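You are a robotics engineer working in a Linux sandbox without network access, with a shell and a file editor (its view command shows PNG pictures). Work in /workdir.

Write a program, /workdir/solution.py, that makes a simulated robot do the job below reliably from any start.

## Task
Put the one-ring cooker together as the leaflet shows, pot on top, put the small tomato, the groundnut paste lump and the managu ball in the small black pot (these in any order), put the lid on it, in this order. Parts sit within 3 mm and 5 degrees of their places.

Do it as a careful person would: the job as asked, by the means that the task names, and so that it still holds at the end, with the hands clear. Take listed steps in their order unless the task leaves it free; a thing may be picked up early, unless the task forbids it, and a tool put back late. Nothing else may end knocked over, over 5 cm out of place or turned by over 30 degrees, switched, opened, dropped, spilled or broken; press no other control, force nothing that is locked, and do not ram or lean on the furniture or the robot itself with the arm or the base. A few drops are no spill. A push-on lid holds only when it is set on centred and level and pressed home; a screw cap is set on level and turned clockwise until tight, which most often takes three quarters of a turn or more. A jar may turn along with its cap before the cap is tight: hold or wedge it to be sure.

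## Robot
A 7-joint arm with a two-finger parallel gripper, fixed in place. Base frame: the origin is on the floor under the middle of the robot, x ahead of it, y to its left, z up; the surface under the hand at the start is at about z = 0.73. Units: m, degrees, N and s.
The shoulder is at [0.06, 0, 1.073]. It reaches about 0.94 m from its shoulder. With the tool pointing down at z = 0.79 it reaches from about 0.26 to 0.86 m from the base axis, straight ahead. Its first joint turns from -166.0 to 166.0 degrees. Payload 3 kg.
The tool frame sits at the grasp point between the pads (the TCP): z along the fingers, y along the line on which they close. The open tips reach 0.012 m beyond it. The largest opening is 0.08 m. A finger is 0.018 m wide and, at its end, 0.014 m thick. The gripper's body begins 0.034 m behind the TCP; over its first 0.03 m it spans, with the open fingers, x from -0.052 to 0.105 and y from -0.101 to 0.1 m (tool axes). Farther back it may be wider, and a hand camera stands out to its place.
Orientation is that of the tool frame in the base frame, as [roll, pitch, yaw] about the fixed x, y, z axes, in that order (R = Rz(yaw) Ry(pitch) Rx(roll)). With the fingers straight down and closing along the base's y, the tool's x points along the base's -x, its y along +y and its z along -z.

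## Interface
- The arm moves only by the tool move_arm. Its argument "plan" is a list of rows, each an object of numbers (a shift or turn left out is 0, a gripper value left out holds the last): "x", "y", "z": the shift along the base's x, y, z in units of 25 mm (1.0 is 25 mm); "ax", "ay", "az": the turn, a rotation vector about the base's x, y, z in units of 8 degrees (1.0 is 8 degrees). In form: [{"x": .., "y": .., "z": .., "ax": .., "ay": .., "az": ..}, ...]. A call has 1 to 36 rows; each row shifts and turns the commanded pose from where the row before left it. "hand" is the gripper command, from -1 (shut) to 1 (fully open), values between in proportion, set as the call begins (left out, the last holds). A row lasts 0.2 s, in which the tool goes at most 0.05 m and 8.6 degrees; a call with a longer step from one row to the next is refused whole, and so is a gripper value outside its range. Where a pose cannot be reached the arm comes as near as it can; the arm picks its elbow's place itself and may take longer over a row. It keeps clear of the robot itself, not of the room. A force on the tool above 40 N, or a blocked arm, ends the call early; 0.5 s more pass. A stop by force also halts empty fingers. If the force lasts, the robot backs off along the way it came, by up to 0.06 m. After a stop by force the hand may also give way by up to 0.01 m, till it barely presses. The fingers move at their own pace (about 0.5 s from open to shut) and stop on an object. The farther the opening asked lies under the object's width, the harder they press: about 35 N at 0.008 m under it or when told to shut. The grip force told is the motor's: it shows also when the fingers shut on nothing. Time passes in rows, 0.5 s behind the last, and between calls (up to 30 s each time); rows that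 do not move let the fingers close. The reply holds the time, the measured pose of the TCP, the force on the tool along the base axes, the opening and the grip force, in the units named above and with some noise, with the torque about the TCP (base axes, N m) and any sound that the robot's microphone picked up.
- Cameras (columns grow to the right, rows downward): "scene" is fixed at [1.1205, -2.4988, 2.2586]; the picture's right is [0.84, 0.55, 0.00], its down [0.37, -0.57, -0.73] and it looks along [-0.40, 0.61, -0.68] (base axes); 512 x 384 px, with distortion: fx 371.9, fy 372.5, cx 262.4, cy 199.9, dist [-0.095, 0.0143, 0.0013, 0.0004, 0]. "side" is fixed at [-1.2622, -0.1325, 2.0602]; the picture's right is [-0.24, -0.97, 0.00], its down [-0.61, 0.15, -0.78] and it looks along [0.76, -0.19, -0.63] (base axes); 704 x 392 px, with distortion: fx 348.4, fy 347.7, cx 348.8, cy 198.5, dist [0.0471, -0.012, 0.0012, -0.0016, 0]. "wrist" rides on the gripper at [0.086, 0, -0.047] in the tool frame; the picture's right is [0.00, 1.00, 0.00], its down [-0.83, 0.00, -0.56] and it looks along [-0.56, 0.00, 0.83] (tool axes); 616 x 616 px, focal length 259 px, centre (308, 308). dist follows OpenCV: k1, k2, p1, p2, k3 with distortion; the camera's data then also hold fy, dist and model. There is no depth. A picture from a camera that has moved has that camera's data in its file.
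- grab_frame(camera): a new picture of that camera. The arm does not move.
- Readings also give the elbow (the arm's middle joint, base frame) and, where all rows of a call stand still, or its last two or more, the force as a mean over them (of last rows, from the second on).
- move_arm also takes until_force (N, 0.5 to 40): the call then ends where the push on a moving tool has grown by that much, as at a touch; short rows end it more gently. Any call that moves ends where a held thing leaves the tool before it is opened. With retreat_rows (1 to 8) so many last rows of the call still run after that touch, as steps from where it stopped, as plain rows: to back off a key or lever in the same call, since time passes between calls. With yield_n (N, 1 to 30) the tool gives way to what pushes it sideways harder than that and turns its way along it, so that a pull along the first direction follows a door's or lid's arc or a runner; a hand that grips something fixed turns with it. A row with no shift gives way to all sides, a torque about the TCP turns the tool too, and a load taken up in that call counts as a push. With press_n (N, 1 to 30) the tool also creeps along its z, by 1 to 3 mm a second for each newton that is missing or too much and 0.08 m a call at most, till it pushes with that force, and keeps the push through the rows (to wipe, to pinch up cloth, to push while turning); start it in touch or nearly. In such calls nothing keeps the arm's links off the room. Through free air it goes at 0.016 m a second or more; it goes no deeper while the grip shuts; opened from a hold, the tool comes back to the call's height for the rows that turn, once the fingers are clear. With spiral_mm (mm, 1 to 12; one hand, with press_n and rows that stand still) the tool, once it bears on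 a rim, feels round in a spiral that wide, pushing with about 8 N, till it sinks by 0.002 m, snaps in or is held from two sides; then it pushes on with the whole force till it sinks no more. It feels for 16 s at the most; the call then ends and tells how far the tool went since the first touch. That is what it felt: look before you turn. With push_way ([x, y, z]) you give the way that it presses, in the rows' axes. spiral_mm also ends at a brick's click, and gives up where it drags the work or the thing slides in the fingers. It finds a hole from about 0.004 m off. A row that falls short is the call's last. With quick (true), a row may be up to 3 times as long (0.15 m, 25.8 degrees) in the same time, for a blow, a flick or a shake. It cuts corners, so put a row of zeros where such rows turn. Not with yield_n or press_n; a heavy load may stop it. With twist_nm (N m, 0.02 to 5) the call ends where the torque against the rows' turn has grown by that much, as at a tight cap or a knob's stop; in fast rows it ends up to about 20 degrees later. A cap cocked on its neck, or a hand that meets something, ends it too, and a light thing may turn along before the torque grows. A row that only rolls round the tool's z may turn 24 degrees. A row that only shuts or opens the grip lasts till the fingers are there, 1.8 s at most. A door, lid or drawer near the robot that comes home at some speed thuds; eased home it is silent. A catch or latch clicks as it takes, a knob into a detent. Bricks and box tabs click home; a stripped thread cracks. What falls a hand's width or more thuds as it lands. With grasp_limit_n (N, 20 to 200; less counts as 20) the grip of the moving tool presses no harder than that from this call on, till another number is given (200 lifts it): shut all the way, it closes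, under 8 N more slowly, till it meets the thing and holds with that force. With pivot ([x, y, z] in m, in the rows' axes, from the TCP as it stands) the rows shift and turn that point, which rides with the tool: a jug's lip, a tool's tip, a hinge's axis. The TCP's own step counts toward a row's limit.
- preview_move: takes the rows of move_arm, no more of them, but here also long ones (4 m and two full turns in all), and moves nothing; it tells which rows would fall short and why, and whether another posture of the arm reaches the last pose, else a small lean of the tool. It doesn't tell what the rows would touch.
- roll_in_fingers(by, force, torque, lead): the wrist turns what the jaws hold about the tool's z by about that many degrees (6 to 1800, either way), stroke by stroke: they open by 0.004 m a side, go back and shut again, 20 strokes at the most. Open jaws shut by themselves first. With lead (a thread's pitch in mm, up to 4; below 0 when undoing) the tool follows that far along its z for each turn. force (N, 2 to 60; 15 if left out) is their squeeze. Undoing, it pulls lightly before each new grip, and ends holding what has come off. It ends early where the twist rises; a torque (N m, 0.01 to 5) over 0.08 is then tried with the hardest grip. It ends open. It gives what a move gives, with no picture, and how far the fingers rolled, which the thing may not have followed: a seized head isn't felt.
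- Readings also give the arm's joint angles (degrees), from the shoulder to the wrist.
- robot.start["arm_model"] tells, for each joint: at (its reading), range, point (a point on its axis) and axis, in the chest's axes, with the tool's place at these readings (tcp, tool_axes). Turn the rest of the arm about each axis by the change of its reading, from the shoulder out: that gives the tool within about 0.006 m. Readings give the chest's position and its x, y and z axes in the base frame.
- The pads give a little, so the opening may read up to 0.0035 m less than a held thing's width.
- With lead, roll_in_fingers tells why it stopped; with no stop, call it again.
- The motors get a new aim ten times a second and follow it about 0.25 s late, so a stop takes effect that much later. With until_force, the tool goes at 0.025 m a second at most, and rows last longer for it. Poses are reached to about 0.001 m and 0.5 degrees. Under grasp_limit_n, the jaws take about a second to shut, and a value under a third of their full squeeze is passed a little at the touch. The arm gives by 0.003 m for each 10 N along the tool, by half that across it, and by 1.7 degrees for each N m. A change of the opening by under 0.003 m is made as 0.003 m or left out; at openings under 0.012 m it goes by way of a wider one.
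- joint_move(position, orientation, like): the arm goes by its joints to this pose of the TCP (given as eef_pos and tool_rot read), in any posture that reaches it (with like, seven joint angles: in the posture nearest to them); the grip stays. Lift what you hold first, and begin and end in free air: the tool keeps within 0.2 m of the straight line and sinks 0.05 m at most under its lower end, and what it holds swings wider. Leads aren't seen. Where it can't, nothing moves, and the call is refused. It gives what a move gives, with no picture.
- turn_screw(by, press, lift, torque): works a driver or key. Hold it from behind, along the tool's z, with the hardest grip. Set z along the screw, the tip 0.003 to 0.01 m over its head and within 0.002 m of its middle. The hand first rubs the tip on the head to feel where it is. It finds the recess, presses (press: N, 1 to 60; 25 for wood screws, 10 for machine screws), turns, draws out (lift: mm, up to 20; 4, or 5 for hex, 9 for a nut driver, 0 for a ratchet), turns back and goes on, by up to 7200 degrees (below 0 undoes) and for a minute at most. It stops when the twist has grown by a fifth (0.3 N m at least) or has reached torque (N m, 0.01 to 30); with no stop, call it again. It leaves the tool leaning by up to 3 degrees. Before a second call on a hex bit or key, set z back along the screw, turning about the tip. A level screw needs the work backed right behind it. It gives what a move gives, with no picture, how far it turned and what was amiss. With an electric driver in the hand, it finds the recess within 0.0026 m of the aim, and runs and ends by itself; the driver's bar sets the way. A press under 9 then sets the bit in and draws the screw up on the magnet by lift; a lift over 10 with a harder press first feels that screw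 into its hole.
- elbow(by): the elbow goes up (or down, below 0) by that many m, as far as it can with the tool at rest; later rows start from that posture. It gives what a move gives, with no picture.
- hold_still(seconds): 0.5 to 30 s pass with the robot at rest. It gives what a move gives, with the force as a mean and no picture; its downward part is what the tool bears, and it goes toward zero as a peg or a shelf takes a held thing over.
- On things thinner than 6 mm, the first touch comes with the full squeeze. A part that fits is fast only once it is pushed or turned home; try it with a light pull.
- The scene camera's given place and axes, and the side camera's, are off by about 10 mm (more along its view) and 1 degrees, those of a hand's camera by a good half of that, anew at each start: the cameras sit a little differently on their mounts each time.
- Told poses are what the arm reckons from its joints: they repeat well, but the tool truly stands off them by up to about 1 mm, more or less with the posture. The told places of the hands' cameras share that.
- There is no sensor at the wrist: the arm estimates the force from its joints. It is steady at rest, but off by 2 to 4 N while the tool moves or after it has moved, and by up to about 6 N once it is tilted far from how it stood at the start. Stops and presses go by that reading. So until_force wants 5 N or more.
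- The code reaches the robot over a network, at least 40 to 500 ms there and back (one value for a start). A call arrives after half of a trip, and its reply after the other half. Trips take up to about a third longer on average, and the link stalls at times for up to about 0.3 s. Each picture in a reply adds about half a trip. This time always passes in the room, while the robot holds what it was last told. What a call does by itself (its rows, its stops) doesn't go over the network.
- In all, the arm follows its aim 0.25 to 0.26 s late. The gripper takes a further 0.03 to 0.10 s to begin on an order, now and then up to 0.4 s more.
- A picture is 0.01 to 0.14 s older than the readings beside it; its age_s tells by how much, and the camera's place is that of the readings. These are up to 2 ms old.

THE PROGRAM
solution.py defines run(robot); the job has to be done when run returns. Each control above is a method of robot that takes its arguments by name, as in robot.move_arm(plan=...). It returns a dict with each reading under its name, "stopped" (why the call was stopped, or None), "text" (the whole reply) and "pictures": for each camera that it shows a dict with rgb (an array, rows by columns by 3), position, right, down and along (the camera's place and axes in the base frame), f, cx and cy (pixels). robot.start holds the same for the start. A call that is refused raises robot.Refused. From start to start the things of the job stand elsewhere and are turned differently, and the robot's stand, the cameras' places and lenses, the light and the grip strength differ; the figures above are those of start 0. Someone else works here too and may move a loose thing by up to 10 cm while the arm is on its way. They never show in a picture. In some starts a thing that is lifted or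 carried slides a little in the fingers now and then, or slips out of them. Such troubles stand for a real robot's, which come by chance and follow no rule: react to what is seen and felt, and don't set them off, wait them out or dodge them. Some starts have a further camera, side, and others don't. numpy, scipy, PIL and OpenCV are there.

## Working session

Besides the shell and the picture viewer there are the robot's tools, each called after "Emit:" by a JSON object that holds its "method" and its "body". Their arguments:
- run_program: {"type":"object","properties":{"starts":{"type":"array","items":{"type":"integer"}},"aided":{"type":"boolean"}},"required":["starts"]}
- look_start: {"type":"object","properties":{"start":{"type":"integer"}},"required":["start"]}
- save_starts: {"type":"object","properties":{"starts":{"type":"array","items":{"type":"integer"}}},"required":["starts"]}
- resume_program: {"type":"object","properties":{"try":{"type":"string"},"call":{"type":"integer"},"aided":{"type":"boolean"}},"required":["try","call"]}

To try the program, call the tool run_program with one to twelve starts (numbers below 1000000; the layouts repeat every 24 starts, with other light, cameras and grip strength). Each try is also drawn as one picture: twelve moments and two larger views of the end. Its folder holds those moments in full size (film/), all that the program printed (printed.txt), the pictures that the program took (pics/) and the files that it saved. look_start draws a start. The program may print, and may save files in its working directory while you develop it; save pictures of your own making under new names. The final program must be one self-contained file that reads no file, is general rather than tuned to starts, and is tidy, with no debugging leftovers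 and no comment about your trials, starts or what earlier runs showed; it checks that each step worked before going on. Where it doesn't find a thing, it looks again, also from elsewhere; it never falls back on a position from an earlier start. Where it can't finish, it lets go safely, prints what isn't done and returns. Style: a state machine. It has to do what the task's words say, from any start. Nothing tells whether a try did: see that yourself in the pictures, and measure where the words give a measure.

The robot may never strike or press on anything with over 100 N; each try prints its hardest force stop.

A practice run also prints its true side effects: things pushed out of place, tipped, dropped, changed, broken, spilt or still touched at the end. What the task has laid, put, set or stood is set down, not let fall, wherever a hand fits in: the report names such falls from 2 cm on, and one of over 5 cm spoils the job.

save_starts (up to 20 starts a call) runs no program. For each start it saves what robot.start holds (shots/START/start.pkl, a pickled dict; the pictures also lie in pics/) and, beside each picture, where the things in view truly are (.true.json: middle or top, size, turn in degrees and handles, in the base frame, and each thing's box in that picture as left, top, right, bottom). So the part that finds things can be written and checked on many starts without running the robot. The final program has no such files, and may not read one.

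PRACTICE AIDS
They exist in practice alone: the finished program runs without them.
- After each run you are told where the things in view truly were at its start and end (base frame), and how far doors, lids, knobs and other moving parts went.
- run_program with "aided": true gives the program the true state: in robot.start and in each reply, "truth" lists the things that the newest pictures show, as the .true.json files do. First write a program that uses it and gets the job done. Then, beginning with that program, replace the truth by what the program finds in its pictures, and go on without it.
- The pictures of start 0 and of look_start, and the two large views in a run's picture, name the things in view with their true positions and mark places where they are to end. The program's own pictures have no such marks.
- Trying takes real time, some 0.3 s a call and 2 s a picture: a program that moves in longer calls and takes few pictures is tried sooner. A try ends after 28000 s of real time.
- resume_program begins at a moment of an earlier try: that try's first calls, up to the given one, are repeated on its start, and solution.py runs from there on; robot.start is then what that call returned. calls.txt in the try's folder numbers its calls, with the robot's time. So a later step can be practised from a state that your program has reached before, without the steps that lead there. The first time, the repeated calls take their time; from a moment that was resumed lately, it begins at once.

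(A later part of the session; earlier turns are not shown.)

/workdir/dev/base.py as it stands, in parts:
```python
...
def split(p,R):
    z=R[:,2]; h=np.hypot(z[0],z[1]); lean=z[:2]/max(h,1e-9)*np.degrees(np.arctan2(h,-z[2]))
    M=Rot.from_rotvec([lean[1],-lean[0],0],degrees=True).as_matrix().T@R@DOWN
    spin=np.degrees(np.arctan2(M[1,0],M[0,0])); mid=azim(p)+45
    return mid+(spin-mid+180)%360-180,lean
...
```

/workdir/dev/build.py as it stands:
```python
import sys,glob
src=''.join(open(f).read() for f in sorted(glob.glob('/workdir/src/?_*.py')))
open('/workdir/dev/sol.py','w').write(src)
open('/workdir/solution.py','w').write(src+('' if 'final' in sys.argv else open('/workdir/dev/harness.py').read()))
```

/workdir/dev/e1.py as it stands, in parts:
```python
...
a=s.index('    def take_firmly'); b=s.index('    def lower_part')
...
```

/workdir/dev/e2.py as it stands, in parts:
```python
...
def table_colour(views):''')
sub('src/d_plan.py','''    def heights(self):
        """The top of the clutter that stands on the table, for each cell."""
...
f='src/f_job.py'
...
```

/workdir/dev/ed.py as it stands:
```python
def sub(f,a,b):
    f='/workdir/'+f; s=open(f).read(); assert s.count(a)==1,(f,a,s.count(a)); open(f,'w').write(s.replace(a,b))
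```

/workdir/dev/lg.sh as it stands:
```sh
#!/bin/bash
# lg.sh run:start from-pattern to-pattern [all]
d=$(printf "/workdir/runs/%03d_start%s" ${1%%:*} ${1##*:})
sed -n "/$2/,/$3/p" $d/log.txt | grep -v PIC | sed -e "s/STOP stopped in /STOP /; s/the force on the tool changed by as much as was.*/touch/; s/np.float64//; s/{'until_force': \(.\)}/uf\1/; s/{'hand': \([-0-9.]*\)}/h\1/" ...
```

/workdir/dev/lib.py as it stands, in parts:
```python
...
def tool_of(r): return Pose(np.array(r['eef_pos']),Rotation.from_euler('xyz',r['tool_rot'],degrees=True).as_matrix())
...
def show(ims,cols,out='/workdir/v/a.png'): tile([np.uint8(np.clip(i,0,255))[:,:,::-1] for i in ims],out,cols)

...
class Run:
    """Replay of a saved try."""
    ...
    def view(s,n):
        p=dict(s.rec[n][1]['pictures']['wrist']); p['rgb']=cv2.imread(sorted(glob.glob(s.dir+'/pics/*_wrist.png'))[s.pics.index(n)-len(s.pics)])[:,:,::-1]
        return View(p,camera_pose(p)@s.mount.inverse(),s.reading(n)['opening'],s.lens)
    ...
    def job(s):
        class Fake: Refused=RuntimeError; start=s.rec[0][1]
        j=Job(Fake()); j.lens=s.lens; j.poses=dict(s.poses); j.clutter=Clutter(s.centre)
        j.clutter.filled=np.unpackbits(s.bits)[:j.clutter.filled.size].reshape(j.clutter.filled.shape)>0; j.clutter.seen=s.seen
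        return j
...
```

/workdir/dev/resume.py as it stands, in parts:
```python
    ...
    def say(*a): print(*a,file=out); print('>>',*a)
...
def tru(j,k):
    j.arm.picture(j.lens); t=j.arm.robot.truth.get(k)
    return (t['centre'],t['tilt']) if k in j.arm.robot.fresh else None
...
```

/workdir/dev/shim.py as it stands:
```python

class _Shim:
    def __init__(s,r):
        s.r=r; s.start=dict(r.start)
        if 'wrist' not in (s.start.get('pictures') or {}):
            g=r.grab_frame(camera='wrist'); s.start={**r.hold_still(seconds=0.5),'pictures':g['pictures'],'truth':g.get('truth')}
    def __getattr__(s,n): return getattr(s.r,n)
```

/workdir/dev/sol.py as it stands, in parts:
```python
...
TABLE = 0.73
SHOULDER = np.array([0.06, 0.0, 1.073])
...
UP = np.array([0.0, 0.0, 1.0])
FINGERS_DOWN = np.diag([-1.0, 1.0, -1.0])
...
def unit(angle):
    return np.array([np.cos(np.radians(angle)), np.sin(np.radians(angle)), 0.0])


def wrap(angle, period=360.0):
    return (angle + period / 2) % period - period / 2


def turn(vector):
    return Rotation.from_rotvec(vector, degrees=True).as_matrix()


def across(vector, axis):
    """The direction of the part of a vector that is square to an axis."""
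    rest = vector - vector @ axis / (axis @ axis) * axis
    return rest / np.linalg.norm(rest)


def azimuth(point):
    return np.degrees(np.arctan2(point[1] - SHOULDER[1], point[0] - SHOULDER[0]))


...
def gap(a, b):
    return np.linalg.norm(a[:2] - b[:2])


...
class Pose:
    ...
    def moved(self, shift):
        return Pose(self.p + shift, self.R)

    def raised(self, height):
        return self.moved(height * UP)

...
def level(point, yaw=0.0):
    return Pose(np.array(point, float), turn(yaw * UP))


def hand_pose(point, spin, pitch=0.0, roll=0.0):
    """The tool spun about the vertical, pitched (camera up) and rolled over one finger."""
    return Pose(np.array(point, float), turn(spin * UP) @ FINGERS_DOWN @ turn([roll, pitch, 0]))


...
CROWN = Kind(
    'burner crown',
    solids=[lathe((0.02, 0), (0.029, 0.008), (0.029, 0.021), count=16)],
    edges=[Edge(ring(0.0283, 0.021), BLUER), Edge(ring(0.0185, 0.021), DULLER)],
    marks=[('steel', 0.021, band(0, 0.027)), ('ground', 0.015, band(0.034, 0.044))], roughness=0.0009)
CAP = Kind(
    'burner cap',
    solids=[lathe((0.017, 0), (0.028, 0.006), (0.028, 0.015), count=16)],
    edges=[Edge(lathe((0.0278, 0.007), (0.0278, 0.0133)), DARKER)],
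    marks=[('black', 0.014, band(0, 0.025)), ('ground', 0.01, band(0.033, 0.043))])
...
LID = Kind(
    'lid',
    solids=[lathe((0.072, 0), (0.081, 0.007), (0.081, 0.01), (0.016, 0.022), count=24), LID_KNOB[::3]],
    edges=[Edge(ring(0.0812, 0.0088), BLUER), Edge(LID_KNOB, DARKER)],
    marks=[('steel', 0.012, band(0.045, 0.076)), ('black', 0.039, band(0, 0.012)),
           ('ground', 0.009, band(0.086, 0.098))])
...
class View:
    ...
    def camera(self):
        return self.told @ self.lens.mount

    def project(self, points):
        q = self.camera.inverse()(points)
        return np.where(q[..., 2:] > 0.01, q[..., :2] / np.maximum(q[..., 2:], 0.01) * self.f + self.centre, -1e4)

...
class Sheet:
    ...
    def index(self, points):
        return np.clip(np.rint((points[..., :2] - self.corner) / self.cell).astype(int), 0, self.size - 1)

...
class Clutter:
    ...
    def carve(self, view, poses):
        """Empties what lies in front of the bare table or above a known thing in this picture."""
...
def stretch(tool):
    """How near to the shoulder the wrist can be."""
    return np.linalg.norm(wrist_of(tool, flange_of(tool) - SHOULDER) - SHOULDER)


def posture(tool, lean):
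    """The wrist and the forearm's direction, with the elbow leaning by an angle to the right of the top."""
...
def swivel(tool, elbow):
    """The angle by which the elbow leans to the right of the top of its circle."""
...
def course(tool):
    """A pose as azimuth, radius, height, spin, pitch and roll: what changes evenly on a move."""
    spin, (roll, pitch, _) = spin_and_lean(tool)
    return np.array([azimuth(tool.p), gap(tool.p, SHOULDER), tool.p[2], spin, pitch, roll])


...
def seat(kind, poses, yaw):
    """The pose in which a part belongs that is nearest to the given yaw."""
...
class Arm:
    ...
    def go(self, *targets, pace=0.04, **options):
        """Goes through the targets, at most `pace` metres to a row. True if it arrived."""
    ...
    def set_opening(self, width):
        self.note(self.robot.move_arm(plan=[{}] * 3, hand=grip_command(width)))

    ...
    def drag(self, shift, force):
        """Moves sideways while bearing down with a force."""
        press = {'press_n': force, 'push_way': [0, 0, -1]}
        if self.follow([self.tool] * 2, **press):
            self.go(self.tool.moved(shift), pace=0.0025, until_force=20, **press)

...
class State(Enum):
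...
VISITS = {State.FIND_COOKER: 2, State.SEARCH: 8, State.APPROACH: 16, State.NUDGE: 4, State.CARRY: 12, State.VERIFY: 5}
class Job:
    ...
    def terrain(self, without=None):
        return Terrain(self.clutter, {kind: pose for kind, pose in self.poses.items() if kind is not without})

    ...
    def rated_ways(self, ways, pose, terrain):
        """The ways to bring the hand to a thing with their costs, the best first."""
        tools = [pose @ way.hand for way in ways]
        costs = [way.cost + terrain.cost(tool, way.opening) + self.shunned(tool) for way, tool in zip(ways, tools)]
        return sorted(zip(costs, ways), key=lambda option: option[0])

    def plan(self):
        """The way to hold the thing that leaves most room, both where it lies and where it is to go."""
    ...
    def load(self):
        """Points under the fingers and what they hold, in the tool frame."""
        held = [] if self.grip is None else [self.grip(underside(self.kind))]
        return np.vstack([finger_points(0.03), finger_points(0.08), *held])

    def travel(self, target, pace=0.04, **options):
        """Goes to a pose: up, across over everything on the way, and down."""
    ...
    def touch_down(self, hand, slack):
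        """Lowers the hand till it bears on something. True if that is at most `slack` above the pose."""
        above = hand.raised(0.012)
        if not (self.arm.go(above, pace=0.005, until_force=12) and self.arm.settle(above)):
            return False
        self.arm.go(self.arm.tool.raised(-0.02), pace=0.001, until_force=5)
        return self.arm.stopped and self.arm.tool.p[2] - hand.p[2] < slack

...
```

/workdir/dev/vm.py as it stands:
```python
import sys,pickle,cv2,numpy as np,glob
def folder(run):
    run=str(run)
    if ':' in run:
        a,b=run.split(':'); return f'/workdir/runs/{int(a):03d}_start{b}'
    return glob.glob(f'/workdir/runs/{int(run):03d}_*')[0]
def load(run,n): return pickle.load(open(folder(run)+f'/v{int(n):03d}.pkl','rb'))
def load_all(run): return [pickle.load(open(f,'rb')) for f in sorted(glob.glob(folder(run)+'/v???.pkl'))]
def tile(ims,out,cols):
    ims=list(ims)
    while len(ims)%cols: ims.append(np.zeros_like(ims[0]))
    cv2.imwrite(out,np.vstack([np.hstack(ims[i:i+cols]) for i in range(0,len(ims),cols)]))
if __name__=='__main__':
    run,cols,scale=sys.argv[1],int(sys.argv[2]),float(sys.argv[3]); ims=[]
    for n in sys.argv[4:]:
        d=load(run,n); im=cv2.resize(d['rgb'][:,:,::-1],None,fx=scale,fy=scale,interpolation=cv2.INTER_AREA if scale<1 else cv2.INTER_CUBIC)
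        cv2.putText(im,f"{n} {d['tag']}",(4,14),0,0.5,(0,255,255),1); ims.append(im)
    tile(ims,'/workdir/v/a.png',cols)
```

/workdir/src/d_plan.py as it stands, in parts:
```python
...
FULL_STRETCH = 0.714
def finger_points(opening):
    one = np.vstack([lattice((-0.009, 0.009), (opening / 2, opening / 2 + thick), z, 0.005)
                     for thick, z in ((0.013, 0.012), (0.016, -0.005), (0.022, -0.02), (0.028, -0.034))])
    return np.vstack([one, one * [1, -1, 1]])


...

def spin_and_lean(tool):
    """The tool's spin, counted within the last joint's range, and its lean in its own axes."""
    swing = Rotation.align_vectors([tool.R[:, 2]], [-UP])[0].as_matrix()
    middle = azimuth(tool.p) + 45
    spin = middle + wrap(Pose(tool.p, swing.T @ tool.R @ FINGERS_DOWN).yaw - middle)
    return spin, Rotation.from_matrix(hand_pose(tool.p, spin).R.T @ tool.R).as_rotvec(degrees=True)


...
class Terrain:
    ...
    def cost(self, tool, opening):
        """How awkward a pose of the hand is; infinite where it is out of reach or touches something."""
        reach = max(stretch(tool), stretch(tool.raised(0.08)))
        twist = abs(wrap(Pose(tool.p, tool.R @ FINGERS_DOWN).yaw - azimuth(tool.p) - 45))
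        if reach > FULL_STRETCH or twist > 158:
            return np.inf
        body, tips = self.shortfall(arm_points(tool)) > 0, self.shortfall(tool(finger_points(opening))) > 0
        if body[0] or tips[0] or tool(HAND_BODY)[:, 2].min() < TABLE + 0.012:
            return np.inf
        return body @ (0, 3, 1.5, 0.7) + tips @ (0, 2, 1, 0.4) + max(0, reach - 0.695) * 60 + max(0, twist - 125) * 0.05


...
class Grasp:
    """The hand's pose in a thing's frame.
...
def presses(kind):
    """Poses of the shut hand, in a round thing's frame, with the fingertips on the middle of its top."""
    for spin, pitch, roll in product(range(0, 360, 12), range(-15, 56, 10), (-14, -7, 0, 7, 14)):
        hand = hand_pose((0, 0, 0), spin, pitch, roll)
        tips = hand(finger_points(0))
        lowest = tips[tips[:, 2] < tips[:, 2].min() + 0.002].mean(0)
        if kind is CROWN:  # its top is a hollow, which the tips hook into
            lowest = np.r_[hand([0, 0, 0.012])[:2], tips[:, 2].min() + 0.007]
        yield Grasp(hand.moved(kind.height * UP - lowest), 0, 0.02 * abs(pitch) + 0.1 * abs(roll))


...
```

```bash
cd /workdir/dev; cat > t_far.py <<'E'
from lib import *
ims=[]
for name in sys.argv[1:]:
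    r=Run(name); j=r.job(); j.kind=CAP
    for n in r.pics[8:]:
        j.clutter.carve(r.view(n),j.poses)
    j.poses[CROWN]=seat(CROWN,j.poses,0)
    T=j.terrain(CAP); c=j.poses[CAP].p; i,k=T.sheet.index(c); h=T.swollen[0][i-100:i+100,k-100:k+100]
    im=cv2.applyColorMap(np.uint8(np.clip((h-TABLE+0.01)/0.2,0,1)*255),cv2.COLORMAP_TURBO)[:,:,::-1].copy(); cv2.circle(im,(100,100),9,(255,255,255),1)
    ims.append(cv2.resize(im[::-1,::-1],(400,400),interpolation=cv2.INTER_NEAREST))
    v=r.view(r.pics[5] if 0 else max(r.pics,key=lambda n:-np.linalg.norm(r.view(n).project(c)-308)/300-np.linalg.norm(r.view(n).camera.p-c)*2))
    ims.append(cv2.resize(255*(v.rgb/255)**0.8,(400,400)))
    print(name,c,gap(c,SHOULDER),[(round(a,1),np.round(course(j.poses[CAP]@w.hand)[3:])) for a,w in j.rated_ways(j.ways[CAP],j.poses[CAP],T)[:3]])
show(ims[::2]+ims[1::2],len(ims)//2)
E
python3 t_far.py 67:136 67:141 67:134
```

```text
67:136 [0.9126361  0.19089437 0.72999983] 0.8737442305249454 [(inf, array([  0., -15.,  -3.])), (inf, array([  0., -15.,   0.])), (inf, array([  0., -15.,   3.]))]
67:141 [0.88145635 0.23906734 0.7300002 ] 0.8555371017706472 [(inf, array([  0., -15.,  -3.])), (inf, array([  0., -15.,   0.])), (inf, array([  0., -15.,   3.]))]
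67:134 [0.90744709 0.19817804 0.72999975] 0.8703109261138607 [(np.float64(5.2), array([180.,  36.,  -0.])), (np.float64(6.6), array([180.,  36.,   3.])), (np.float64(6.8), array([180.,  36.,  -3.]))]
```

View /workdir/v/a.png

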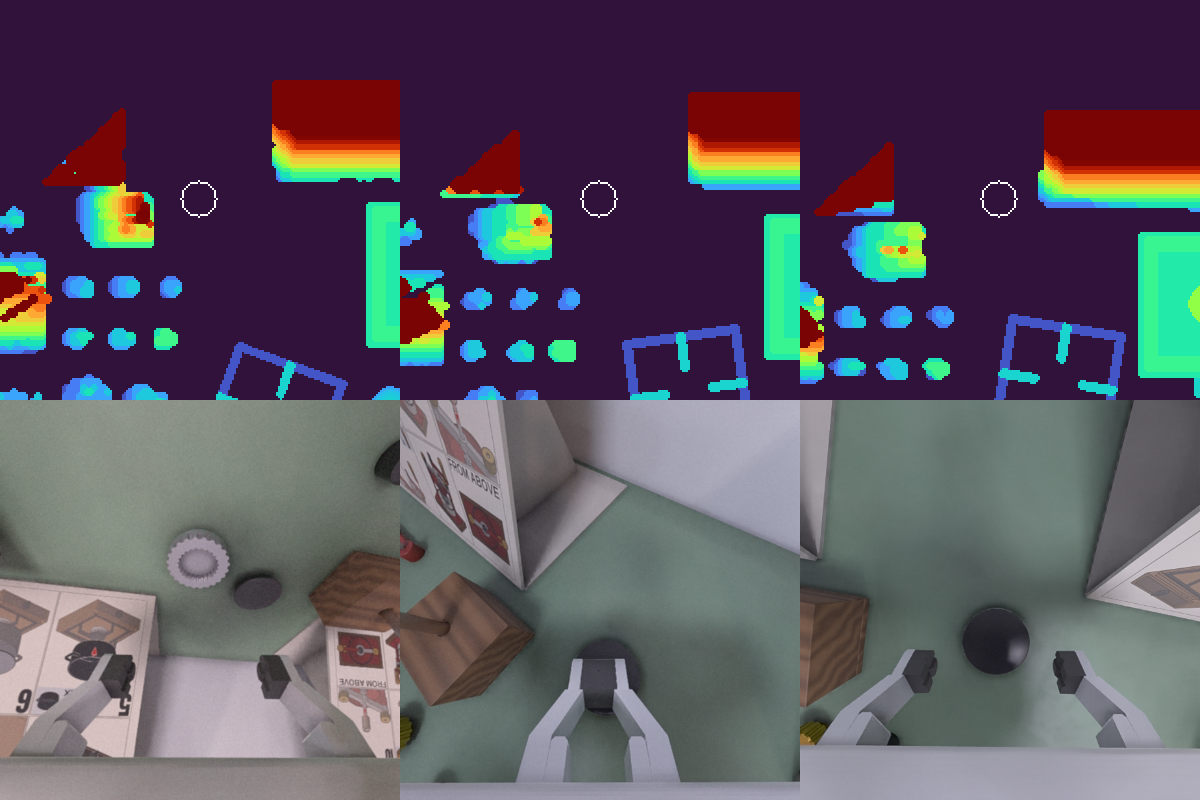

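```bash
cd /workdir/dev; cat > t_j.py <<'E'
from lib import *
for name,ns in (('67:141',(43,44,46,48,49,50)),('67:134',range(43,56)),('27:112',range(44,58))):
    r=Run(name)
    for n in ns:
        d=r.rec[n][1]
        if 'eef_pos' not in d: continue
        t=tool_of(d); w,f=posture(t,0)
        print(name,n,np.round(course(t),2)[1:],[d[k] for k in d if 'joint' in k][0],'str%.3f'%stretch(t),'ang%.0f'%np.degrees(np.arccos(f@t.R[:,2])))
import pickle
m=pickle.load(open('/workdir/shots/0/start.pkl','rb'))['arm_model']; print(m)
E
python3 t_j.py
cat > t_moved.py <<'E'
import glob,re,sys,numpy as np
for run in sys.argv[1:]:
  for d in sorted(glob.glob(f'/workdir/runs/{run}_*')):
    L=open(d+'/log.txt').read().split('\n'); home={}; out=[]; taken=set()
    for l in L:
        m=re.match(r'    ([a-z ]+) \[(.*?)\]',l)
        if m: home[m[1]]=np.array(eval(m[2]))
        m=re.match(r'== (grasp|nudge) (.*) ->',l)
        if m: taken.add(m[2])
        m=re.match(r'   (?:track|locate) ([a-z ]+) True \[(.*?)\]',l)
        if m and m[1] in home and m[1] not in taken:
            p=np.array(eval(m[2])); g=np.linalg.norm((p-home[m[1]])[:2])
            if g>0.015: out.append(f"{m[1]} {g:.3f} r{np.hypot(home[m[1]][0]-.06,home[m[1]][1]):.2f}->{np.hypot(p[0]-.06,p[1]):.2f}"); home[m[1]]=p
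    if out: print(d[-12:],out)
E
python3 t_moved.py 027 057 067
```

```text
67:141 43 [  0.85   0.86 215.99  54.93   7.15] [-22.1, 82.0, 55.3, 71.0, -47.6, 5.8, -195.2] str0.656 ang22
67:141 44 [  0.85   0.86 215.95  54.93   7.22] [-19.4, 77.6, 50.4, 73.4, -29.8, 2.7, -206.7] str0.656 ang22
67:141 46 [  0.85   0.8  215.99  54.93   7.15] [-18.8, 89.6, 55.5, 64.0, -43.3, 4.9, -203.8] str0.674 ang23
67:141 48 [  0.85   0.77 215.99  54.93   7.15] [-17.6, 93.9, 57.1, 60.3, -43.2, 5.2, -207.1] str0.682 ang23
67:141 49 [  0.86   0.77 216.15  55.59   6.53] [-16.8, 96.1, 58.9, 57.3, -43.1, 5.8, -209.8] str0.687 ang23
67:141 50 [  0.86   0.77 216.19  55.99   6.35] [-16.7, 97.0, 60.1, 56.2, -44.4, 6.2, -209.9] str0.688 ang23
67:134 43 [ 0.7   0.89 65.3  -0.2   0.1 ] [-6.7, 38.1, -4.2, 90.9, 3.5, 51.0, -77.5] str0.611 ang51
67:134 45 [ 8.7000e-01  1.0500e+00  1.7967e+02  3.5200e+01 -9.0000e-02] [7.6, 49.5, 10.7, 58.7, -24.5, 39.7, -153.1] str0.690 ang38
67:134 46 [ 8.7000e-01  8.6000e-01  1.8014e+02  3.5000e+01 -1.7000e-01] [9.2, 65.1, 6.2, 58.9, -29.4, 23.9, -146.5] str0.689 ang22
67:134 48 [ 8.7000e-01  8.0000e-01  1.8014e+02  3.5000e+01 -1.7000e-01] [9.9, 73.5, 5.3, 52.3, -29.8, 22.0, -145.8] str0.700 ang21
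67:134 50 [ 8.7000e-01  7.7000e-01  1.8014e+02  3.5000e+01 -1.7000e-01] [10.2, 78.6, 5.2, 47.0, -29.5, 22.1, -146.3] str0.707 ang21
67:134 51 [ 8.7000e-01  7.6000e-01  1.8014e+02  3.5100e+01 -1.7000e-01] [10.3, 81.6, 5.5, 43.4, -29.1, 22.7, -147.0] str0.710 ang21
67:134 52 [ 8.7000e-01  7.6000e-01  1.8017e+02  3.5300e+01 -9.0000e-02] [10.3, 81.7, 5.4, 43.2, -29.2, 22.5, -146.9] str0.710 ang21
67:134 53 [8.1000e-01 7.6000e-01 1.8003e+02 3.5400e+01 9.0000e-02] [14.4, 65.6, -3.6, 73.4, -35.3, 8.0, -132.5] str0.655 ang9
67:134 54 [8.1000e-01 8.0000e-01 1.8013e+02 3.4900e+01 9.0000e-02] [13.0, 59.2, -1.1, 78.0, -35.7, 10.5, -134.1] str0.643 ang10
67:134 55 [  0.81   0.93 189.7   29.1   -0.  ] [0.1, 46.3, 17.3, 82.6, -28.8, 25.5, -157.5] str0.633 ang23
27:112 44 [ 0.76  0.89 17.2   0.3  -0.1 ] [-21.6, 50.4, 12.7, 70.1, -11.3, 60.9, -25.0] str0.669 ang60
27:112 46 [  0.87   0.9  209.65  44.89  13.98] [-24.6, 80.0, 61.8, 63.5, -42.8, 26.2, -195.0] str0.678 ang31
27:112 47 [  0.87   0.9  210.15  44.89  13.98] [-19.2, 71.7, 48.9, 65.4, -17.9, 22.0, -207.3] str0.678 ang31
27:112 48 [  0.87   0.86 209.71  44.88  13.91] [-19.5, 78.0, 51.4, 62.5, -25.0, 20.9, -205.4] str0.683 ang29
27:112 50 [  0.87   0.8  209.88  44.83  14.47] [-17.9, 87.2, 54.5, 55.4, -29.3, 21.3, -208.3] str0.695 ang29
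27:112 52 [  0.87   0.78 210.09  45.09  13.95] [-15.7, 93.2, 58.0, 48.3, -33.3, 22.9, -209.9] str0.704 ang29
27:112 53 [  0.87   0.77 210.09  45.09  13.95] [-15.7, 93.4, 58.3, 48.0, -33.6, 23.0, -209.9] str0.705 ang29
27:112 54 [  0.87   0.76 210.09  45.09  13.95] [-15.1, 97.6, 63.4, 44.0, -39.9, 25.0, -209.5] str0.708 ang29
27:112 55 [  0.79   0.76 210.18  45.28  13.84] [-35.2, 86.1, 54.9, 80.5, -50.7, 10.4, -195.1] str0.629 ang27
27:112 56 [  0.78   0.81 210.09  45.09  13.95] [-37.3, 80.2, 56.1, 85.1, -50.4, 11.8, -191.6] str0.615 ang27
27:112 57 [  0.79   0.85  70.24 -14.8   -0.29] [-3.9, 59.0, 19.4, 64.8, -3.8, 51.5, -62.6] str0.680 ang52
{'at': [48.67, -2.84, 0.63, 126.99, 0.03, 55.83, 49.27], 'range': [[-164.0, 164.0], [-99.0, 99.0], [-164.0, 164.0], [6.0, 174.0], [-164.0, 164.0], [-33.0, 179.0], [-209.0, 119.0]], 'point': [[0.06, 0.0, 0.0], [0.06, 0.0, 0.0], [0.0497, -0.0117, 0.3156], [0.1034, 0.0507, 0.3197], [0.3409, 0.3267, 0.1724], [0.3409, 0.3267, 0.1724], [0.3983, 0.3934, 0.0654]], 'axis': [[0.0, 0.0, 1.0], [-0.7509, 0.6604, 0.0], [-0.0327, -0.0372, 0.9988], [-0.7582, 0.6521, -0.0005], [0.5398, 0.6272, -0.5614], [-0.758, 0.6523, -0.0002], [0.0003, 0.0001, -1.0]], 'slides': [False, False, False, False, False, False, False], 'tcp': [0.3983, 0.3934, -0.0346], 'tool_axes': [[-1.0, -0.0003, -0.0003], [-0.0003, 1.0, 0.0001], [0.0003, 0.0001, -1.0]]}
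027_start110 ['burner cap 0.055 r0.87->0.92']
027_start111 ['cooker 0.020 r0.69->0.71', 'cooker 0.020 r0.71->0.69']
027_start112 ['lid 0.060 r0.83->0.78']
057_start121 ['burner cap 0.090 r0.69->0.77']
057_start122 ['pot 0.087 r0.59->0.50', 'cooker 0.031 r0.69->0.66', 'cooker 0.032 r0.66->0.69']
057_start124 ['burner cap 0.073 r0.86->0.79', 'cooker 0.047 r0.69->0.64', 'cooker 0.047 r0.64->0.69']
057_start127 ['pan support 0.069 r0.56->0.53']
057_start129 ['pot 0.099 r0.54->0.62']
067_start133 ['burner cap 0.081 r0.87->0.90']
067_start136 ['burner crown 0.072 r0.79->0.82']
067_start138 ['pan support 0.057 r0.57->0.61']
067_start142 ['pan support 0.068 r0.54->0.60']
```

```bash
cd /workdir/dev; cat > t_j.py <<'E'
from lib import *
rows=[]
for d in sorted(glob.glob('/workdir/runs/0[256]7_*')):
    rec=pickle.load(open(d+'/rec.pkl','rb'))
    for n,(nm,x) in enumerate(rec):
        if 'eef_pos' not in x: continue
        t=tool_of(x); q=[x[k] for k in x if 'joint' in k][0]; s=swivel(t,np.array(x['elbow']))
        o=[]
        for lean in (s,0):
            f=posture(t,lean)[1]@t.R; o+=[np.degrees(np.arccos(f[2])),wrap(np.degrees(np.arctan2(f[1],-f[0]))+45)-45]
        c=course(t); rows.append([q[5],q[6],*o,s,c[3]-c[0],c[4],c[5],c[1],c[2],int(d[-3:]),n])
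R=np.array(rows); np.set_printoptions(suppress=True,linewidth=200,precision=2)
for lo,hi in ((-40,0),(0,8),(8,15),(15,25),(25,40),(40,200)):
    m=(R[:,0]>=lo)&(R[:,0]<hi)
    if m.any(): print(lo,hi,m.sum(),'q6 err',np.percentile(abs(R[m,0]-R[m,2]),[50,95,100]),'q7 err',np.percentile(abs(wrap(R[m,1]-R[m,3])),[50,95,100]),'swivel',np.percentile(abs(R[m,6]),[50,95,100]))
m=(R[:,0]<12)|(R[:,1]<-205)|(R[:,1]>115)
print(R[m][::4][:45])
E
python3 t_j.py
```

```text
Traceback (most recent call last):
  File "/workdir/dev/t_j.py", line 11, in <module>
    c=course(t); rows.append([q[5],q[6],*o,s,c[3]-c[0],c[4],c[5],c[1],c[2],int(d[-3:]),n])
                                                                           ~~~^^^^^^^^
ValueError: invalid literal for int() with base 10: 't98'
```

```bash
cd /workdir/dev; sed -i "s/int(d\[-3:\])/int(d.split('start')[1])/" t_j.py; python3 t_j.py
```

```text
-40 0 93 q6 err [10.89 23.81 38.83] q7 err [101.91 118.92 148.22] swivel [ 2.88 21.06 29.58]
0 8 793 q6 err [ 0.42  6.9  13.26] q7 err [16.3  63.96 84.25] swivel [ 2.42 33.18 81.19]
8 15 1289 q6 err [0.08 0.33 5.37] q7 err [ 1.32 10.97 35.33] swivel [ 2.6   7.21 65.2 ]
15 25 2281 q6 err [0.06 0.16 0.91] q7 err [ 0.44  2.68 13.2 ] swivel [ 3.03  8.56 63.55]
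25 40 1002 q6 err [0.08 0.22 0.43] q7 err [0.17 1.32 4.3 ] swivel [ 4.06 15.17 69.9 ]
40 200 3472 q6 err [0.11 0.25 0.67] q7 err [0.07 0.24 0.7 ] swivel [ 5.22 16.01 47.06]
[[  10.2   -97.2    13.8   -67.77   10.22  -47.55    8.11  164.92   36.2    -0.      0.71    0.86  108.     28.  ]
 [   8.6   -87.1    13.97  -51.85   12.05  -34.54    6.2   164.     36.     -0.      0.71    0.81  108.     33.  ]
 [ -21.5   -76.2    15.69   48.18   15.04  -20.95  -27.87  165.16   42.9    -0.      0.71    0.84  108.     52.  ]
 [  -3.1   -90.6    11.26  -14.89   12.72  -34.42   -6.68  165.06   43.      0.16    0.71    0.92  108.     56.  ]
 [   7.6  -122.6     7.6  -124.84    7.46 -117.96   -1.25  118.28    0.     -0.1     0.41    0.76  108.    112.  ]
 [   8.5  -121.8     8.49 -123.19    8.4  -117.51   -1.15  118.03    0.1     0.      0.41    0.77  108.    116.  ]
 [   7.7   -58.3     7.66  -59.66    7.54  -53.23   -1.19   53.37    0.1    -0.1     0.34    0.8   108.    137.  ]
 [   4.2   -60.7     4.45  -70.83    3.91  -54.1    -1.68   53.39   -0.     -0.1     0.34    0.78  108.    142.  ]
 [   9.8   -55.6     9.68  -55.97    9.66  -52.15   -0.89   53.39    0.3     0.      0.34    0.81  108.    146.  ]
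 [   0.4   -96.4     3.66 -172.19    0.37 -144.61   -3.6    83.66   -0.3    -0.3     0.34    0.76  108.    153.  ]
 [   1.5   -94.9     2.24 -140.71    1.19  -87.51   -1.94   83.21   -0.1    -0.1     0.34    0.77  108.    157.  ]
 [  -0.2  -116.8     2.81 -204.14    0.55   98.73   -2.76  103.29   -0.2     0.1     0.34    0.76  108.    164.  ]
 [   0.3  -115.6     1.54 -199.85    0.19   39.52   -1.79  103.34    0.1    -0.1     0.34    0.76  108.    168.  ]
 [   1.4  -115.6     2.27 -163.95    1.15 -112.24   -1.91  103.13   -0.2     0.1     0.34    0.77  108.    172.  ]
 [  10.1   -17.9    10.13  -19.16    9.86   -8.96   -2.45   10.74    0.3     0.3     0.36    0.8   111.    135.  ]
 [   2.7   -25.      2.85  -43.02    2.16  -11.17   -1.77   10.78   -0.1     0.      0.36    0.76  111.    140.  ]
 [   3.8   -24.      3.87  -33.78    3.17  -10.87   -1.9    10.35   -0.2    -0.      0.36    0.77  111.    144.  ]
 [   2.6   -24.5     2.86  -50.65    1.97  -11.04   -2.09   10.22   -0.2    -0.      0.36    0.76  111.    148.  ]
 [   2.8   -24.5     2.98  -45.63    2.18  -11.18   -1.97   10.43   -0.2    -0.      0.36    0.76  111.    152.  ]
 [   3.8   -24.      3.91  -33.81    3.21  -10.92   -1.92   10.4    -0.2    -0.      0.36    0.77  111.    156.  ]
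 [  21.3  -208.3    21.25 -206.35   29.29  108.08   58.16  197.57   44.83   14.47    0.87    0.8   112.     50.  ]
 [  10.4  -195.1    12.27 -173.19   27.09   77.     65.2   199.9    45.28   13.84    0.79    0.76  112.     55.  ]
 [   4.6  -122.      8.23  -77.38   10.12  -79.79   -3.54  162.69   35.8    -0.09    0.77    0.83  114.     32.  ]
 [  10.9  -127.     11.53 -112.35   11.8  -111.8    -0.48  162.69   35.9     0.17    0.77    0.9   114.     36.  ]
 [   3.2  -129.5     5.76  -80.05   11.68  -80.78  -11.17  159.69   36.3     0.09    0.77    0.83  114.     54.  ]
 [   9.1    27.8     9.11   25.94    8.98   31.86   -1.29  -31.86   -0.     -0.      0.43    0.76  114.    215.  ]
 [   9.8    27.6     9.73   27.09    9.65   31.12   -0.94  -31.84    0.1    -0.1     0.43    0.76  114.    223.  ]
 [   8.8     2.4     8.69    2.12    8.69    3.13   -0.21   -1.94   -0.2     0.2     0.43    0.76  114.    232.  ]
 [   9.1     2.      9.02    2.69    9.02    1.42    0.28   -1.96   -0.1    -0.1     0.43    0.76  114.    238.  ]
 [  10.3     1.9    10.19    2.28   10.2     0.45    0.45   -1.96    0.1    -0.3     0.43    0.77  114.    246.  ]
 [   8.9     2.7     8.81    2.79    8.8     2.06    0.16   -2.02   -0.2     0.      0.43    0.76  114.    250.  ]
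 [   9.5     3.2     9.47    2.91    9.47    3.58   -0.15   -2.04    0.3     0.3     0.43    0.76  114.    254.  ]
 [   9.8     2.4     9.71    2.67    9.7     1.54    0.26   -2.02   -0.2    -0.1     0.43    0.77  114.    258.  ]
 [  10.6    37.4    10.54   38.62   10.37   32.23    1.6   -31.97   -0.1     0.      0.41    0.78  114.    294.  ]
 [  11.4    37.2    11.4    38.32   11.23   31.84    1.74  -32.03    0.4     0.2     0.41    0.78  114.    298.  ]
 [   8.6    37.9     8.64   40.4     8.39   32.25    1.67  -31.94   -0.1     0.      0.41    0.77  114.    302.  ]
 [   7.5    38.2     7.49   41.72    7.19   31.8     1.76  -32.02   -0.1    -0.1     0.41    0.76  114.    306.  ]
 [   8.4    38.1     8.45   40.48    8.21   32.39    1.63  -32.07   -0.1    -0.      0.41    0.77  114.    310.  ]
 [   7.3    38.3     7.39   42.      7.07   32.36    1.69  -31.99   -0.1    -0.      0.41    0.76  114.    314.  ]
 [   7.2    38.      7.41   42.22    7.09   30.98    1.97  -32.15    0.     -0.2     0.41    0.76  114.    318.  ]
 [   8.3    37.7     8.3    40.28    8.07   30.89    1.86  -32.12   -0.1    -0.3     0.41    0.77  114.    322.  ]
 [   8.8  -194.2     9.79 -174.39   13.99   96.32   37.9   199.65   42.8     0.      0.85    0.81  114.    355.  ]
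 [   7.4  -195.4     9.4  -166.35   13.38   88.05   41.51  199.23   43.3    -0.08    0.85    0.77  114.    360.  ]
 [   2.1  -121.7     9.63  -63.58    7.41  -54.76    4.77  169.24   42.91    1.85    0.76    0.94  114.    365.  ]
 [  11.8    26.2    11.76   24.89   11.54   32.13   -2.04  -32.03   -0.2    -0.1     0.45    0.76  115.    193.  ]]
```

```bash
cd /workdir; rm -rf src_v8; cp -r src src_v8; cd dev; python3 - <<'E'
from ed import sub
sub('src/d_plan.py','''def spin_and_lean(tool):''','''def last_joint(tool):
    """How far the last joint stands from the middle of its range, with the elbow up."""
    spun = wrap(azimuth(tool.p) + 45 - Pose(tool.p, tool.R @ FINGERS_DOWN).yaw)
    x, y, along = posture(tool, 0)[1] @ tool.R
    leant = wrap(np.degrees(np.arctan2(y, -x)) + 45 - spun) if along < 0.98 else 0  # a straight wrist shares the turn
    return max(abs(spun), abs(spun + leant))


def spin_and_lean(tool):''')
sub('src/d_plan.py','''        twist = abs(wrap(Pose(tool.p, tool.R @ FINGERS_DOWN).yaw - azimuth(tool.p) - 45))
        if reach > FULL_STRETCH or twist > 158:
            return np.inf
''','''        twist = last_joint(tool) if reach <= FULL_STRETCH else np.inf
        if twist > 158:
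            return np.inf
''')
sub('src/d_plan.py','''    """Poses of the shut hand, in a round thing's frame, with the fingertips on the middle of its top."""
    for spin, pitch, roll in product(range(0, 360, 12), range(-15, 56, 10), (-14, -7, 0, 7, 14)):
        hand = hand_pose((0, 0, 0), spin, pitch, roll)
        tips = hand(finger_points(0))
        lowest = tips[tips[:, 2] < tips[:, 2].min() + 0.002].mean(0)
        if kind is CROWN:  # its top is a hollow, which the tips hook into
            lowest = np.r_[hand([0, 0, 0.012])[:2], tips[:, 2].min() + 0.007]
        yield Grasp(hand.moved(kind.height * UP - lowest), 0, 0.02 * abs(pitch) + 0.1 * abs(roll))
''','''    """Poses of the shut hand, in a round thing's frame, with the fingertips on its top: in the middle or on the near side."""
    spots = {CAP: [(0, 0.015), (0.012, 0.015)], LID: [(0, LID.height), (0.06, 0.014)]}.get(kind, [(0, kind.height)])
    for spin, pitch, roll in product(range(0, 360, 12), range(-15, 46, 10), range(-28, 29, 7)):
        hand = hand_pose((0, 0, 0), spin, pitch, roll)
        tips = hand(finger_points(0))
        lowest = tips[tips[:, 2] < tips[:, 2].min() + 0.002].mean(0)
        if kind is CROWN:  # its top is a hollow, which the tips hook into
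            lowest = np.r_[hand([0, 0, 0.012])[:2], tips[:, 2].min() + 0.007]
        for off, height in spots:
            contact = height * UP - off * across(hand.R[:, 2], UP)
            yield Grasp(hand.moved(contact - lowest), 0, 0.02 * abs(pitch) + 0.06 * abs(roll) + 0.7 * (off > 0))
''')
E
cat > t_far2.py <<'E'
from lib import *
import time
for name in sys.argv[1:]:
    r=Run(name); j=r.job(); j.kind=CAP
    j.poses[CROWN]=seat(CROWN,j.poses,0); t=time.time()
    T=j.terrain(CAP); p=j.poses[CAP]
    f=lambda a,w:(round(float(a),1),np.round(course(p@w.hand)[3:]-[azimuth(p.p),0,0]).astype(int).tolist(),round(float(course(p@w.hand)[1]),3))
    print(name,np.round(p.p,3),round(gap(p.p,SHOULDER),3),'\n  grasp',[f(*x) for x in j.rated_ways(j.ways[CAP],p,T)[:3]],'\n  press',[f(*x) for x in j.rated_ways([*presses(CAP)],p,T)[:5]])
    w=j.plan(); print('  plan',w and (f(w.cost,w),w.drag),round(time.time()-t,1))
E
python3 t_far2.py 67:136 67:141 67:134 27:112 27:117 27:110
```

```text
67:136 [0.913 0.191 0.73 ] 0.874 
  grasp [(inf, [-13, -15, -3], 0.872), (inf, [-13, -15, 0], 0.872), (inf, [-13, -15, 3], 0.873)] 
  press [(4.2, [107, 5, 28], 0.867), (4.2, [95, 5, 28], 0.867), (5.7, [83, -5, 28], 0.867), (5.7, [71, -5, 28], 0.867), (inf, [-13, -15, -28], 0.878)]
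  plan ((5.9, [107, 5, 28], 0.867), array([-0.03      , -0.05196152,  0.        ])) 1.6
67:141 [0.881 0.239 0.73 ] 0.856 
  grasp [(inf, [-16, -15, -3], 0.854), (inf, [-16, -15, 0], 0.854), (inf, [-16, -15, 3], 0.854)] 
  press [(2.5, [80, -5, 28], 0.861), (2.5, [80, -5, 28], 0.849), (2.6, [92, -5, 28], 0.861), (2.6, [92, -5, 28], 0.85), (2.7, [68, -15, 21], 0.863)]
  plan ((3.7, [80, -5, 28], 0.861), array([-0.03      , -0.05196152,  0.        ])) 2.1
67:134 [0.907 0.198 0.73 ] 0.87 
  grasp [(9.8, [167, 36, -3], 0.868), (inf, [-13, -15, -3], 0.869), (inf, [-13, -15, 0], 0.869)] 
  press [(3.7, [167, 35, 0], 0.859), (5.4, [119, 35, 21], 0.864), (5.5, [-73, -5, -28], 0.864), (5.7, [-61, -5, -28], 0.863), (5.9, [-85, 5, -28], 0.865)]
  plan ((5.7, [167, 35, 0], 0.859), array([-6.00000000e-02,  7.34788079e-18,  0.00000000e+00])) 1.6
27:112 [0.912 0.19  0.73 ] 0.873 
  grasp [(inf, [-13, -15, -3], 0.872), (inf, [-13, -15, 0], 0.872), (inf, [-13, -15, 3], 0.872)] 
  press [(4.2, [95, 5, 28], 0.867), (5.7, [107, 5, 28], 0.867), (5.7, [83, -5, 28], 0.867), (8.7, [71, -5, 28], 0.867), (inf, [-13, -15, -28], 0.877)]
  plan ((5.9, [95, 5, 28], 0.867), array([-0.07794229, -0.045     ,  0.        ])) 1.5
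27:117 [0.88  0.239 0.73 ] 0.854 
  grasp [(inf, [-16, -15, -3], 0.853), (inf, [-16, -15, 0], 0.853), (inf, [-16, -15, 3], 0.853)] 
  press [(2.4, [80, -5, 28], 0.86), (2.5, [80, -5, 28], 0.848), (2.5, [92, -5, 28], 0.86), (2.5, [92, -5, 28], 0.849), (2.6, [68, -15, 21], 0.862)]
  plan ((3.7, [80, -5, 28], 0.86), array([-0.03      , -0.05196152,  0.        ])) 2.2
27:110 [0.909 0.197 0.73 ] 0.872 
  grasp [(9.9, [167, 36, -3], 0.869), (inf, [-13, -15, -3], 0.87), (inf, [-13, -15, 0], 0.871)] 
  press [(3.8, [167, 35, 0], 0.861), (4.0, [119, 35, 21], 0.866), (4.1, [-73, -5, -28], 0.865), (4.3, [-61, -5, -28], 0.865), (6.0, [-85, 5, -28], 0.866)]
  plan ((5.5, [119, 35, 21], 0.866), array([-0.07794229, -0.045     ,  0.        ])) 1.6
```

```bash
cd /workdir/dev; cat > p_steps.py <<'E'
def steps(j,state,until,say=None):
    for _ in range(60):
        j.visits[state,j.kind]+=1
        if j.visits[state,j.kind]>VISITS.get(state,np.inf): return State.FINISH
        name=state.name.lower(); state=getattr(j,name)()
        if say and name in('nudge','turn_over'): say(name,tru(j,CAP),tru(j,CROWN))
        if name in until or state is State.FINISH: return state
E
cat p_steps.py > p_go.py; cat >> p_go.py <<'E'
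def probe(j,say):
    say(steps(j,State.APPROACH,('grasp',),say),dict(j.visits).values())
E
python3 resume.py 67:136 1 p_go.py; grep -n "== choose burner cap" -B3 ../runs/067_start136/log.txt ../runs/067_start141/log.txt ../runs/067_start134/log.txt | grep "#"
```

```text
(no output)
```

Emit:
{"method": "resume_program", "body": {"try": "067_start136", "call": 44, "aided": true}}

```text
start 136: the program ran to its end; ended at 179 s after 31 calls; force stops 0; side effects: mg cap is still touched; picture: runs/068_start136/film.png
truly, at the start (base frame, m): burner crown middle [0.847, 0.049, 0.74], turned -25.0 degrees; little burner cap middle [0.912, 0.191, 0.737], turned 77.0 degrees; square pan support middle [0.587, 0.081, 0.753], turned 70.0 degrees; small black pot middle [0.56, -0.441, 0.769], turned -60.0 degrees; small tomato middle [0.602, -0.097, 0.757], turned -10.0 degrees; groundnut paste lump middle [0.521, -0.234, 0.755], turned -120.0 degrees; managu ball middle [0.562, -0.165, 0.758], turned -120.0 degrees; steel pot lid middle [0.796, -0.382, 0.75], turned -89.0 degrees; prep board middle [0.562, -0.166, 0.734], turned -120.0 degrees; one-ring cooker middle [0.798, -0.17, 0.769], turned -90.0 degrees; crank grip middle [0.705, 0.24, 0.758], turned -90.0 degrees; upper burr middle [0.615, 0.265, 0.74], turned -90.0 degrees
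truly, at the end (base frame, m): burner crown middle [0.8, -0.17, 0.802], turned -16.0 degrees; little burner cap middle [0.911, 0.159, 0.738], turned 85.0 degrees; square pan support middle [0.587, 0.081, 0.753], turned 70.0 degrees; small black pot middle [0.56, -0.441, 0.769], turned -60.0 degrees; small tomato middle [0.602, -0.097, 0.757], turned -10.0 degrees; groundnut paste lump middle [0.521, -0.234, 0.755], turned -120.0 degrees; managu ball middle [0.562, -0.165, 0.758], turned -120.0 degrees; steel pot lid middle [0.796, -0.382, 0.75], turned -89.0 degrees; spindle holder middle [0.88, 0.305, 0.752], turned -90.0 degrees; mill spindle middle [0.88, 0.305, 0.829], turned -90.0 degrees; crank grip middle [0.705, 0.24, 0.758], turned -90.0 degrees; upper burr middle [0.615, 0.265, 0.74], turned -90.0 degrees; leaflet middle [1.044, -0.137, 0.863], turned -89.0 degrees; one-ring cooker middle [0.798, -0.17, 0.769], turned -90.0 degrees; lower burr middle [0.615, 0.355, 0.737], turned -90.0 degrees; mill crank middle [0.885, 0.521, 0.75], turned -90.0 degrees
nudge ([0.911, 0.159, 0.737], 0) ([0.8, -0.17, 0.802], 0)
State.CARRY dict_values([3, 1, 1])
```

```bash
cd /workdir/dev; ./lg.sh 68:136 "." "ZZZ" all
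```

```text
   plan ([12.716, 0.867, 0.762, 120.0, 5.0, 28.0], 1.75, array([-0.03      , -0.05196152,  0.        ])) cpu0.9
  #1 121.2s n17 h-1.0 [0.9053, 0.1907, 0.9338] s107 p5.2 r28.0 w0.0 g32.4 F[0.6, 0.5, 0.8]    
  #2 122.7s n0 {'by': 0.2} [0.9058, 0.1909, 0.9344] s107 p5.0 r28.1 w0.0 g32.6 F[-0.7, 1.5, -0.4]   el6 
  #3 124.6s n5  [0.9053, 0.1905, 0.8611] s107 p5.0 r27.9 w0.0 g32.3 F[-0.2, 0.4, 0.9]    
   track burner cap True [0.9134, 0.1907, 0.73] y-0.0 t0.0 0.84/85 c0.99 err[1.4, -0.3, 0.5] dy-2.0 tt0
  #5 127.3s n6 h-1.0 [0.9063, 0.191, 0.8018] s107 p5.0 r27.9 w0.0 g32.3 F[-0.8, 1.4, 1.8]    
   track burner cap True [0.9136, 0.1903, 0.73] y-0.0 t0.0 0.80/75 c0.99 err[1.6, -0.7, 0.5] dy-2.0 tt0
== approach burner cap -> NUDGE cpu1.5
  #7 130.6s n8 {'until_force': 12} [0.9061, 0.1909, 0.7744] s107 p5.0 r27.9 w0.0 g32.8 F[0.0, 1.7, 1.0]    
  #8 132.0s n3  [0.9062, 0.1906, 0.7736] s107 p5.0 r27.9 w0.0 g32.5 F[-1.1, 1.3, 0.7]    
  #9 136.2s n23 uf5 [0.9071, 0.1906, 0.7629] s107 p5.0 r27.9 w0.0 g32.5 F[-0.9, -0.2, 0.1] STOP row 17: touch
  #10 137.9s n4 {'press_n': 7} [0.9081, 0.1907, 0.7628] s107 p5.0 r28.2 w0.0 g32.3 F[-1.2, 0.0, 7.0]    
  #11 144.2s n27 {'until_force': 20, 'press_n': 7} [0.8772, 0.1402, 0.7482] s110 p4.9 r28.1 w0.0 g32.9 F[1.1, 5.0, 5.5]    
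  #12 146.4s n7  [0.8763, 0.1385, 0.7951] s110 p4.9 r28.1 w0.0 g32.5 F[-1.6, 0.6, 0.7]    
== nudge burner cap -> APPROACH cpu0.0
>> nudge ([0.911, 0.159, 0.737], 0) ([0.8, -0.17, 0.802], 0)
   plan ([9.658, 0.834, 0.749, 180.0, 22.0, -0.0], 0.72, None) cpu0.6
  #15 153.2s n21 h0.8 [0.8817, 0.1406, 0.9174] s170 p22.1 r-0.4 w0.0716 g0.0 F[-0.2, 0.1, -0.3]    
  #16 154.4s n0 {'by': 0.2} [0.8817, 0.1406, 0.9175] s170 p22.1 r-0.3 w0.0716 g0.1 F[-0.2, 0.1, -0.3]   el12 
  #17 156.3s n5  [0.8819, 0.1396, 0.8498] s171 p22.1 r-0.3 w0.0716 g0.0 F[0.0, 0.0, 0.0]    
   locate cooker False
   locate burner cap True [0.9125, 0.1595, 0.73] y0.0 t0.0 0.77/86 c0.98 err[1.5, 0.5, 0.5] dy5.0 tt0
   track burner cap True [0.9125, 0.1595, 0.73] y0.0 t0.0 0.77/86 c0.98 err[1.5, 0.5, 0.5] dy5.0 tt0
== approach burner cap -> APPROACH cpu1.2
   plan ([10.562, 0.864, 0.75, 200.0, 43.0, -0.0], 3.37, None) cpu0.1
  #19 160.9s n13 h0.8 [0.9082, 0.1578, 0.9574] s189 p43.0 r0.3 w0.0716 g0.1 F[0.0, 0.8, -1.0]    
  #20 162.3s n0 {'by': 0.2} [0.9087, 0.1589, 0.9569] s189 p43.0 r0.4 w0.0716 g0.0 F[0.1, 0.7, 1.2]   el16 
  #21 164.3s n6  [0.9082, 0.1582, 0.8497] s189 p42.9 r-0.4 w0.0716 g0.1 F[0.1, 0.7, -0.6]    
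   track burner cap True [0.9126, 0.1597, 0.73] y0.0 t0.0 0.79/92 c0.98 err[1.6, 0.7, 0.5] dy5.0 tt0
  #23 167.4s n7 h0.8 [0.9091, 0.1586, 0.7903] s190 p43.1 r-0.0 w0.0716 g0.0 F[-0.2, 0.8, 0.4]    
   locate burner cap False
   track burner cap True [0.9124, 0.1595, 0.73] y-0.0 t0.0 0.72/93 c0.96 err[1.4, 0.5, 0.5] dy5.0 tt0
== approach burner cap -> GRASP cpu0.8
  #25 171.6s n13 uf8 [0.9088, 0.159, 0.7492] s189 p42.8 r0.4 w0.0716 g0.1 F[-0.9, 1.5, 0.7]   el26 
  #26 173.0s n3  [0.9088, 0.159, 0.7493] s190 p42.8 r-0.4 w0.0716 g0.1 F[-0.5, 1.3, 0.7]   el26 
  #27 174.4s n3  [0.9082, 0.1579, 0.7505] s190 p43.1 r0.1 w0.0716 g0.1 F[-0.3, 1.1, 1.1]   el27 
  #28 175.9s n3  [0.9087, 0.1586, 0.7496] s189 p43.1 r0.1 w0.0716 g0.1 F[-0.5, 0.0, 0.6]   el26 
  #29 178.6s n8 {'hand': -1.0, 'grasp_limit_n': 100} [0.9089, 0.1584, 0.7497] s189 p43.1 r0.1 w0.054 g41.8 F[-0.6, -0.2, 0.6]   el26 
== grasp burner cap -> CARRY cpu0.0
>> State.CARRY dict_values([3, 1, 1])
```

```bash
cd /workdir/dev; cat > p_fric.py <<'E'
def probe(j,say):
    arm=j.arm; arm.set_opening(0)
    for spin,pitch,roll in ((90,0,28),(90,0,21),(90,0,14),(90,0,7),(180,35,0),(120,35,21),(150,35,7),(90,15,21)):
        for sign in (-1,1):
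            c=np.array(tru(j,CAP)[0]) if sign==1 or spin!=90 or roll!=28 else j.poses[CAP].p
            c=np.r_[c[:2],TABLE]; az=azimuth(c)
            hand=hand_pose((0,0,0),az+spin,pitch,roll); tips=hand(finger_points(0)); low=tips[tips[:,2]<tips[:,2].min()+0.002].mean(0)
            hand=hand.moved(c+0.015*UP-low); j.poses[CAP]=level(c)
            j.travel(hand.raised(0.04)); ok=j.touch_down(hand,0.01); a=arm.tool
            arm.drag(sign*0.02*unit(az),7); b=arm.tool; arm.go(arm.tool.raised(0.05),pace=0.015)
            d=np.array(tru(j,CAP)[0])-c
            say(spin,pitch,roll,sign,ok,'dz%.1f'%((a.p-hand.p)[2]*1000),'hand',np.round((b.p-a.p)@turn(az*UP)*1000),'cap',np.round(d@turn(az*UP)*1000)[:2])
E
python3 resume.py 67:137 1 p_fric.py; grep -n "== choose burner cap" -B8 ../runs/067_start137/log.txt | grep "#"
```

```text
72-  #40 PIC
73-  #41 115.0s n15  [0.7498, 0.0757, 0.8881] s90 p0.1 r-0.1 w0.072 g0.0 F[0.4, 2.9, 0.8]    
74-  #42 116.2s n0 {'by': 0.2} [0.75, 0.0759, 0.8883] s90 p0.1 r0.0 w0.072 g0.0 F[-0.4, 3.1, -0.2]   el-11 
75-  #43 PIC
```

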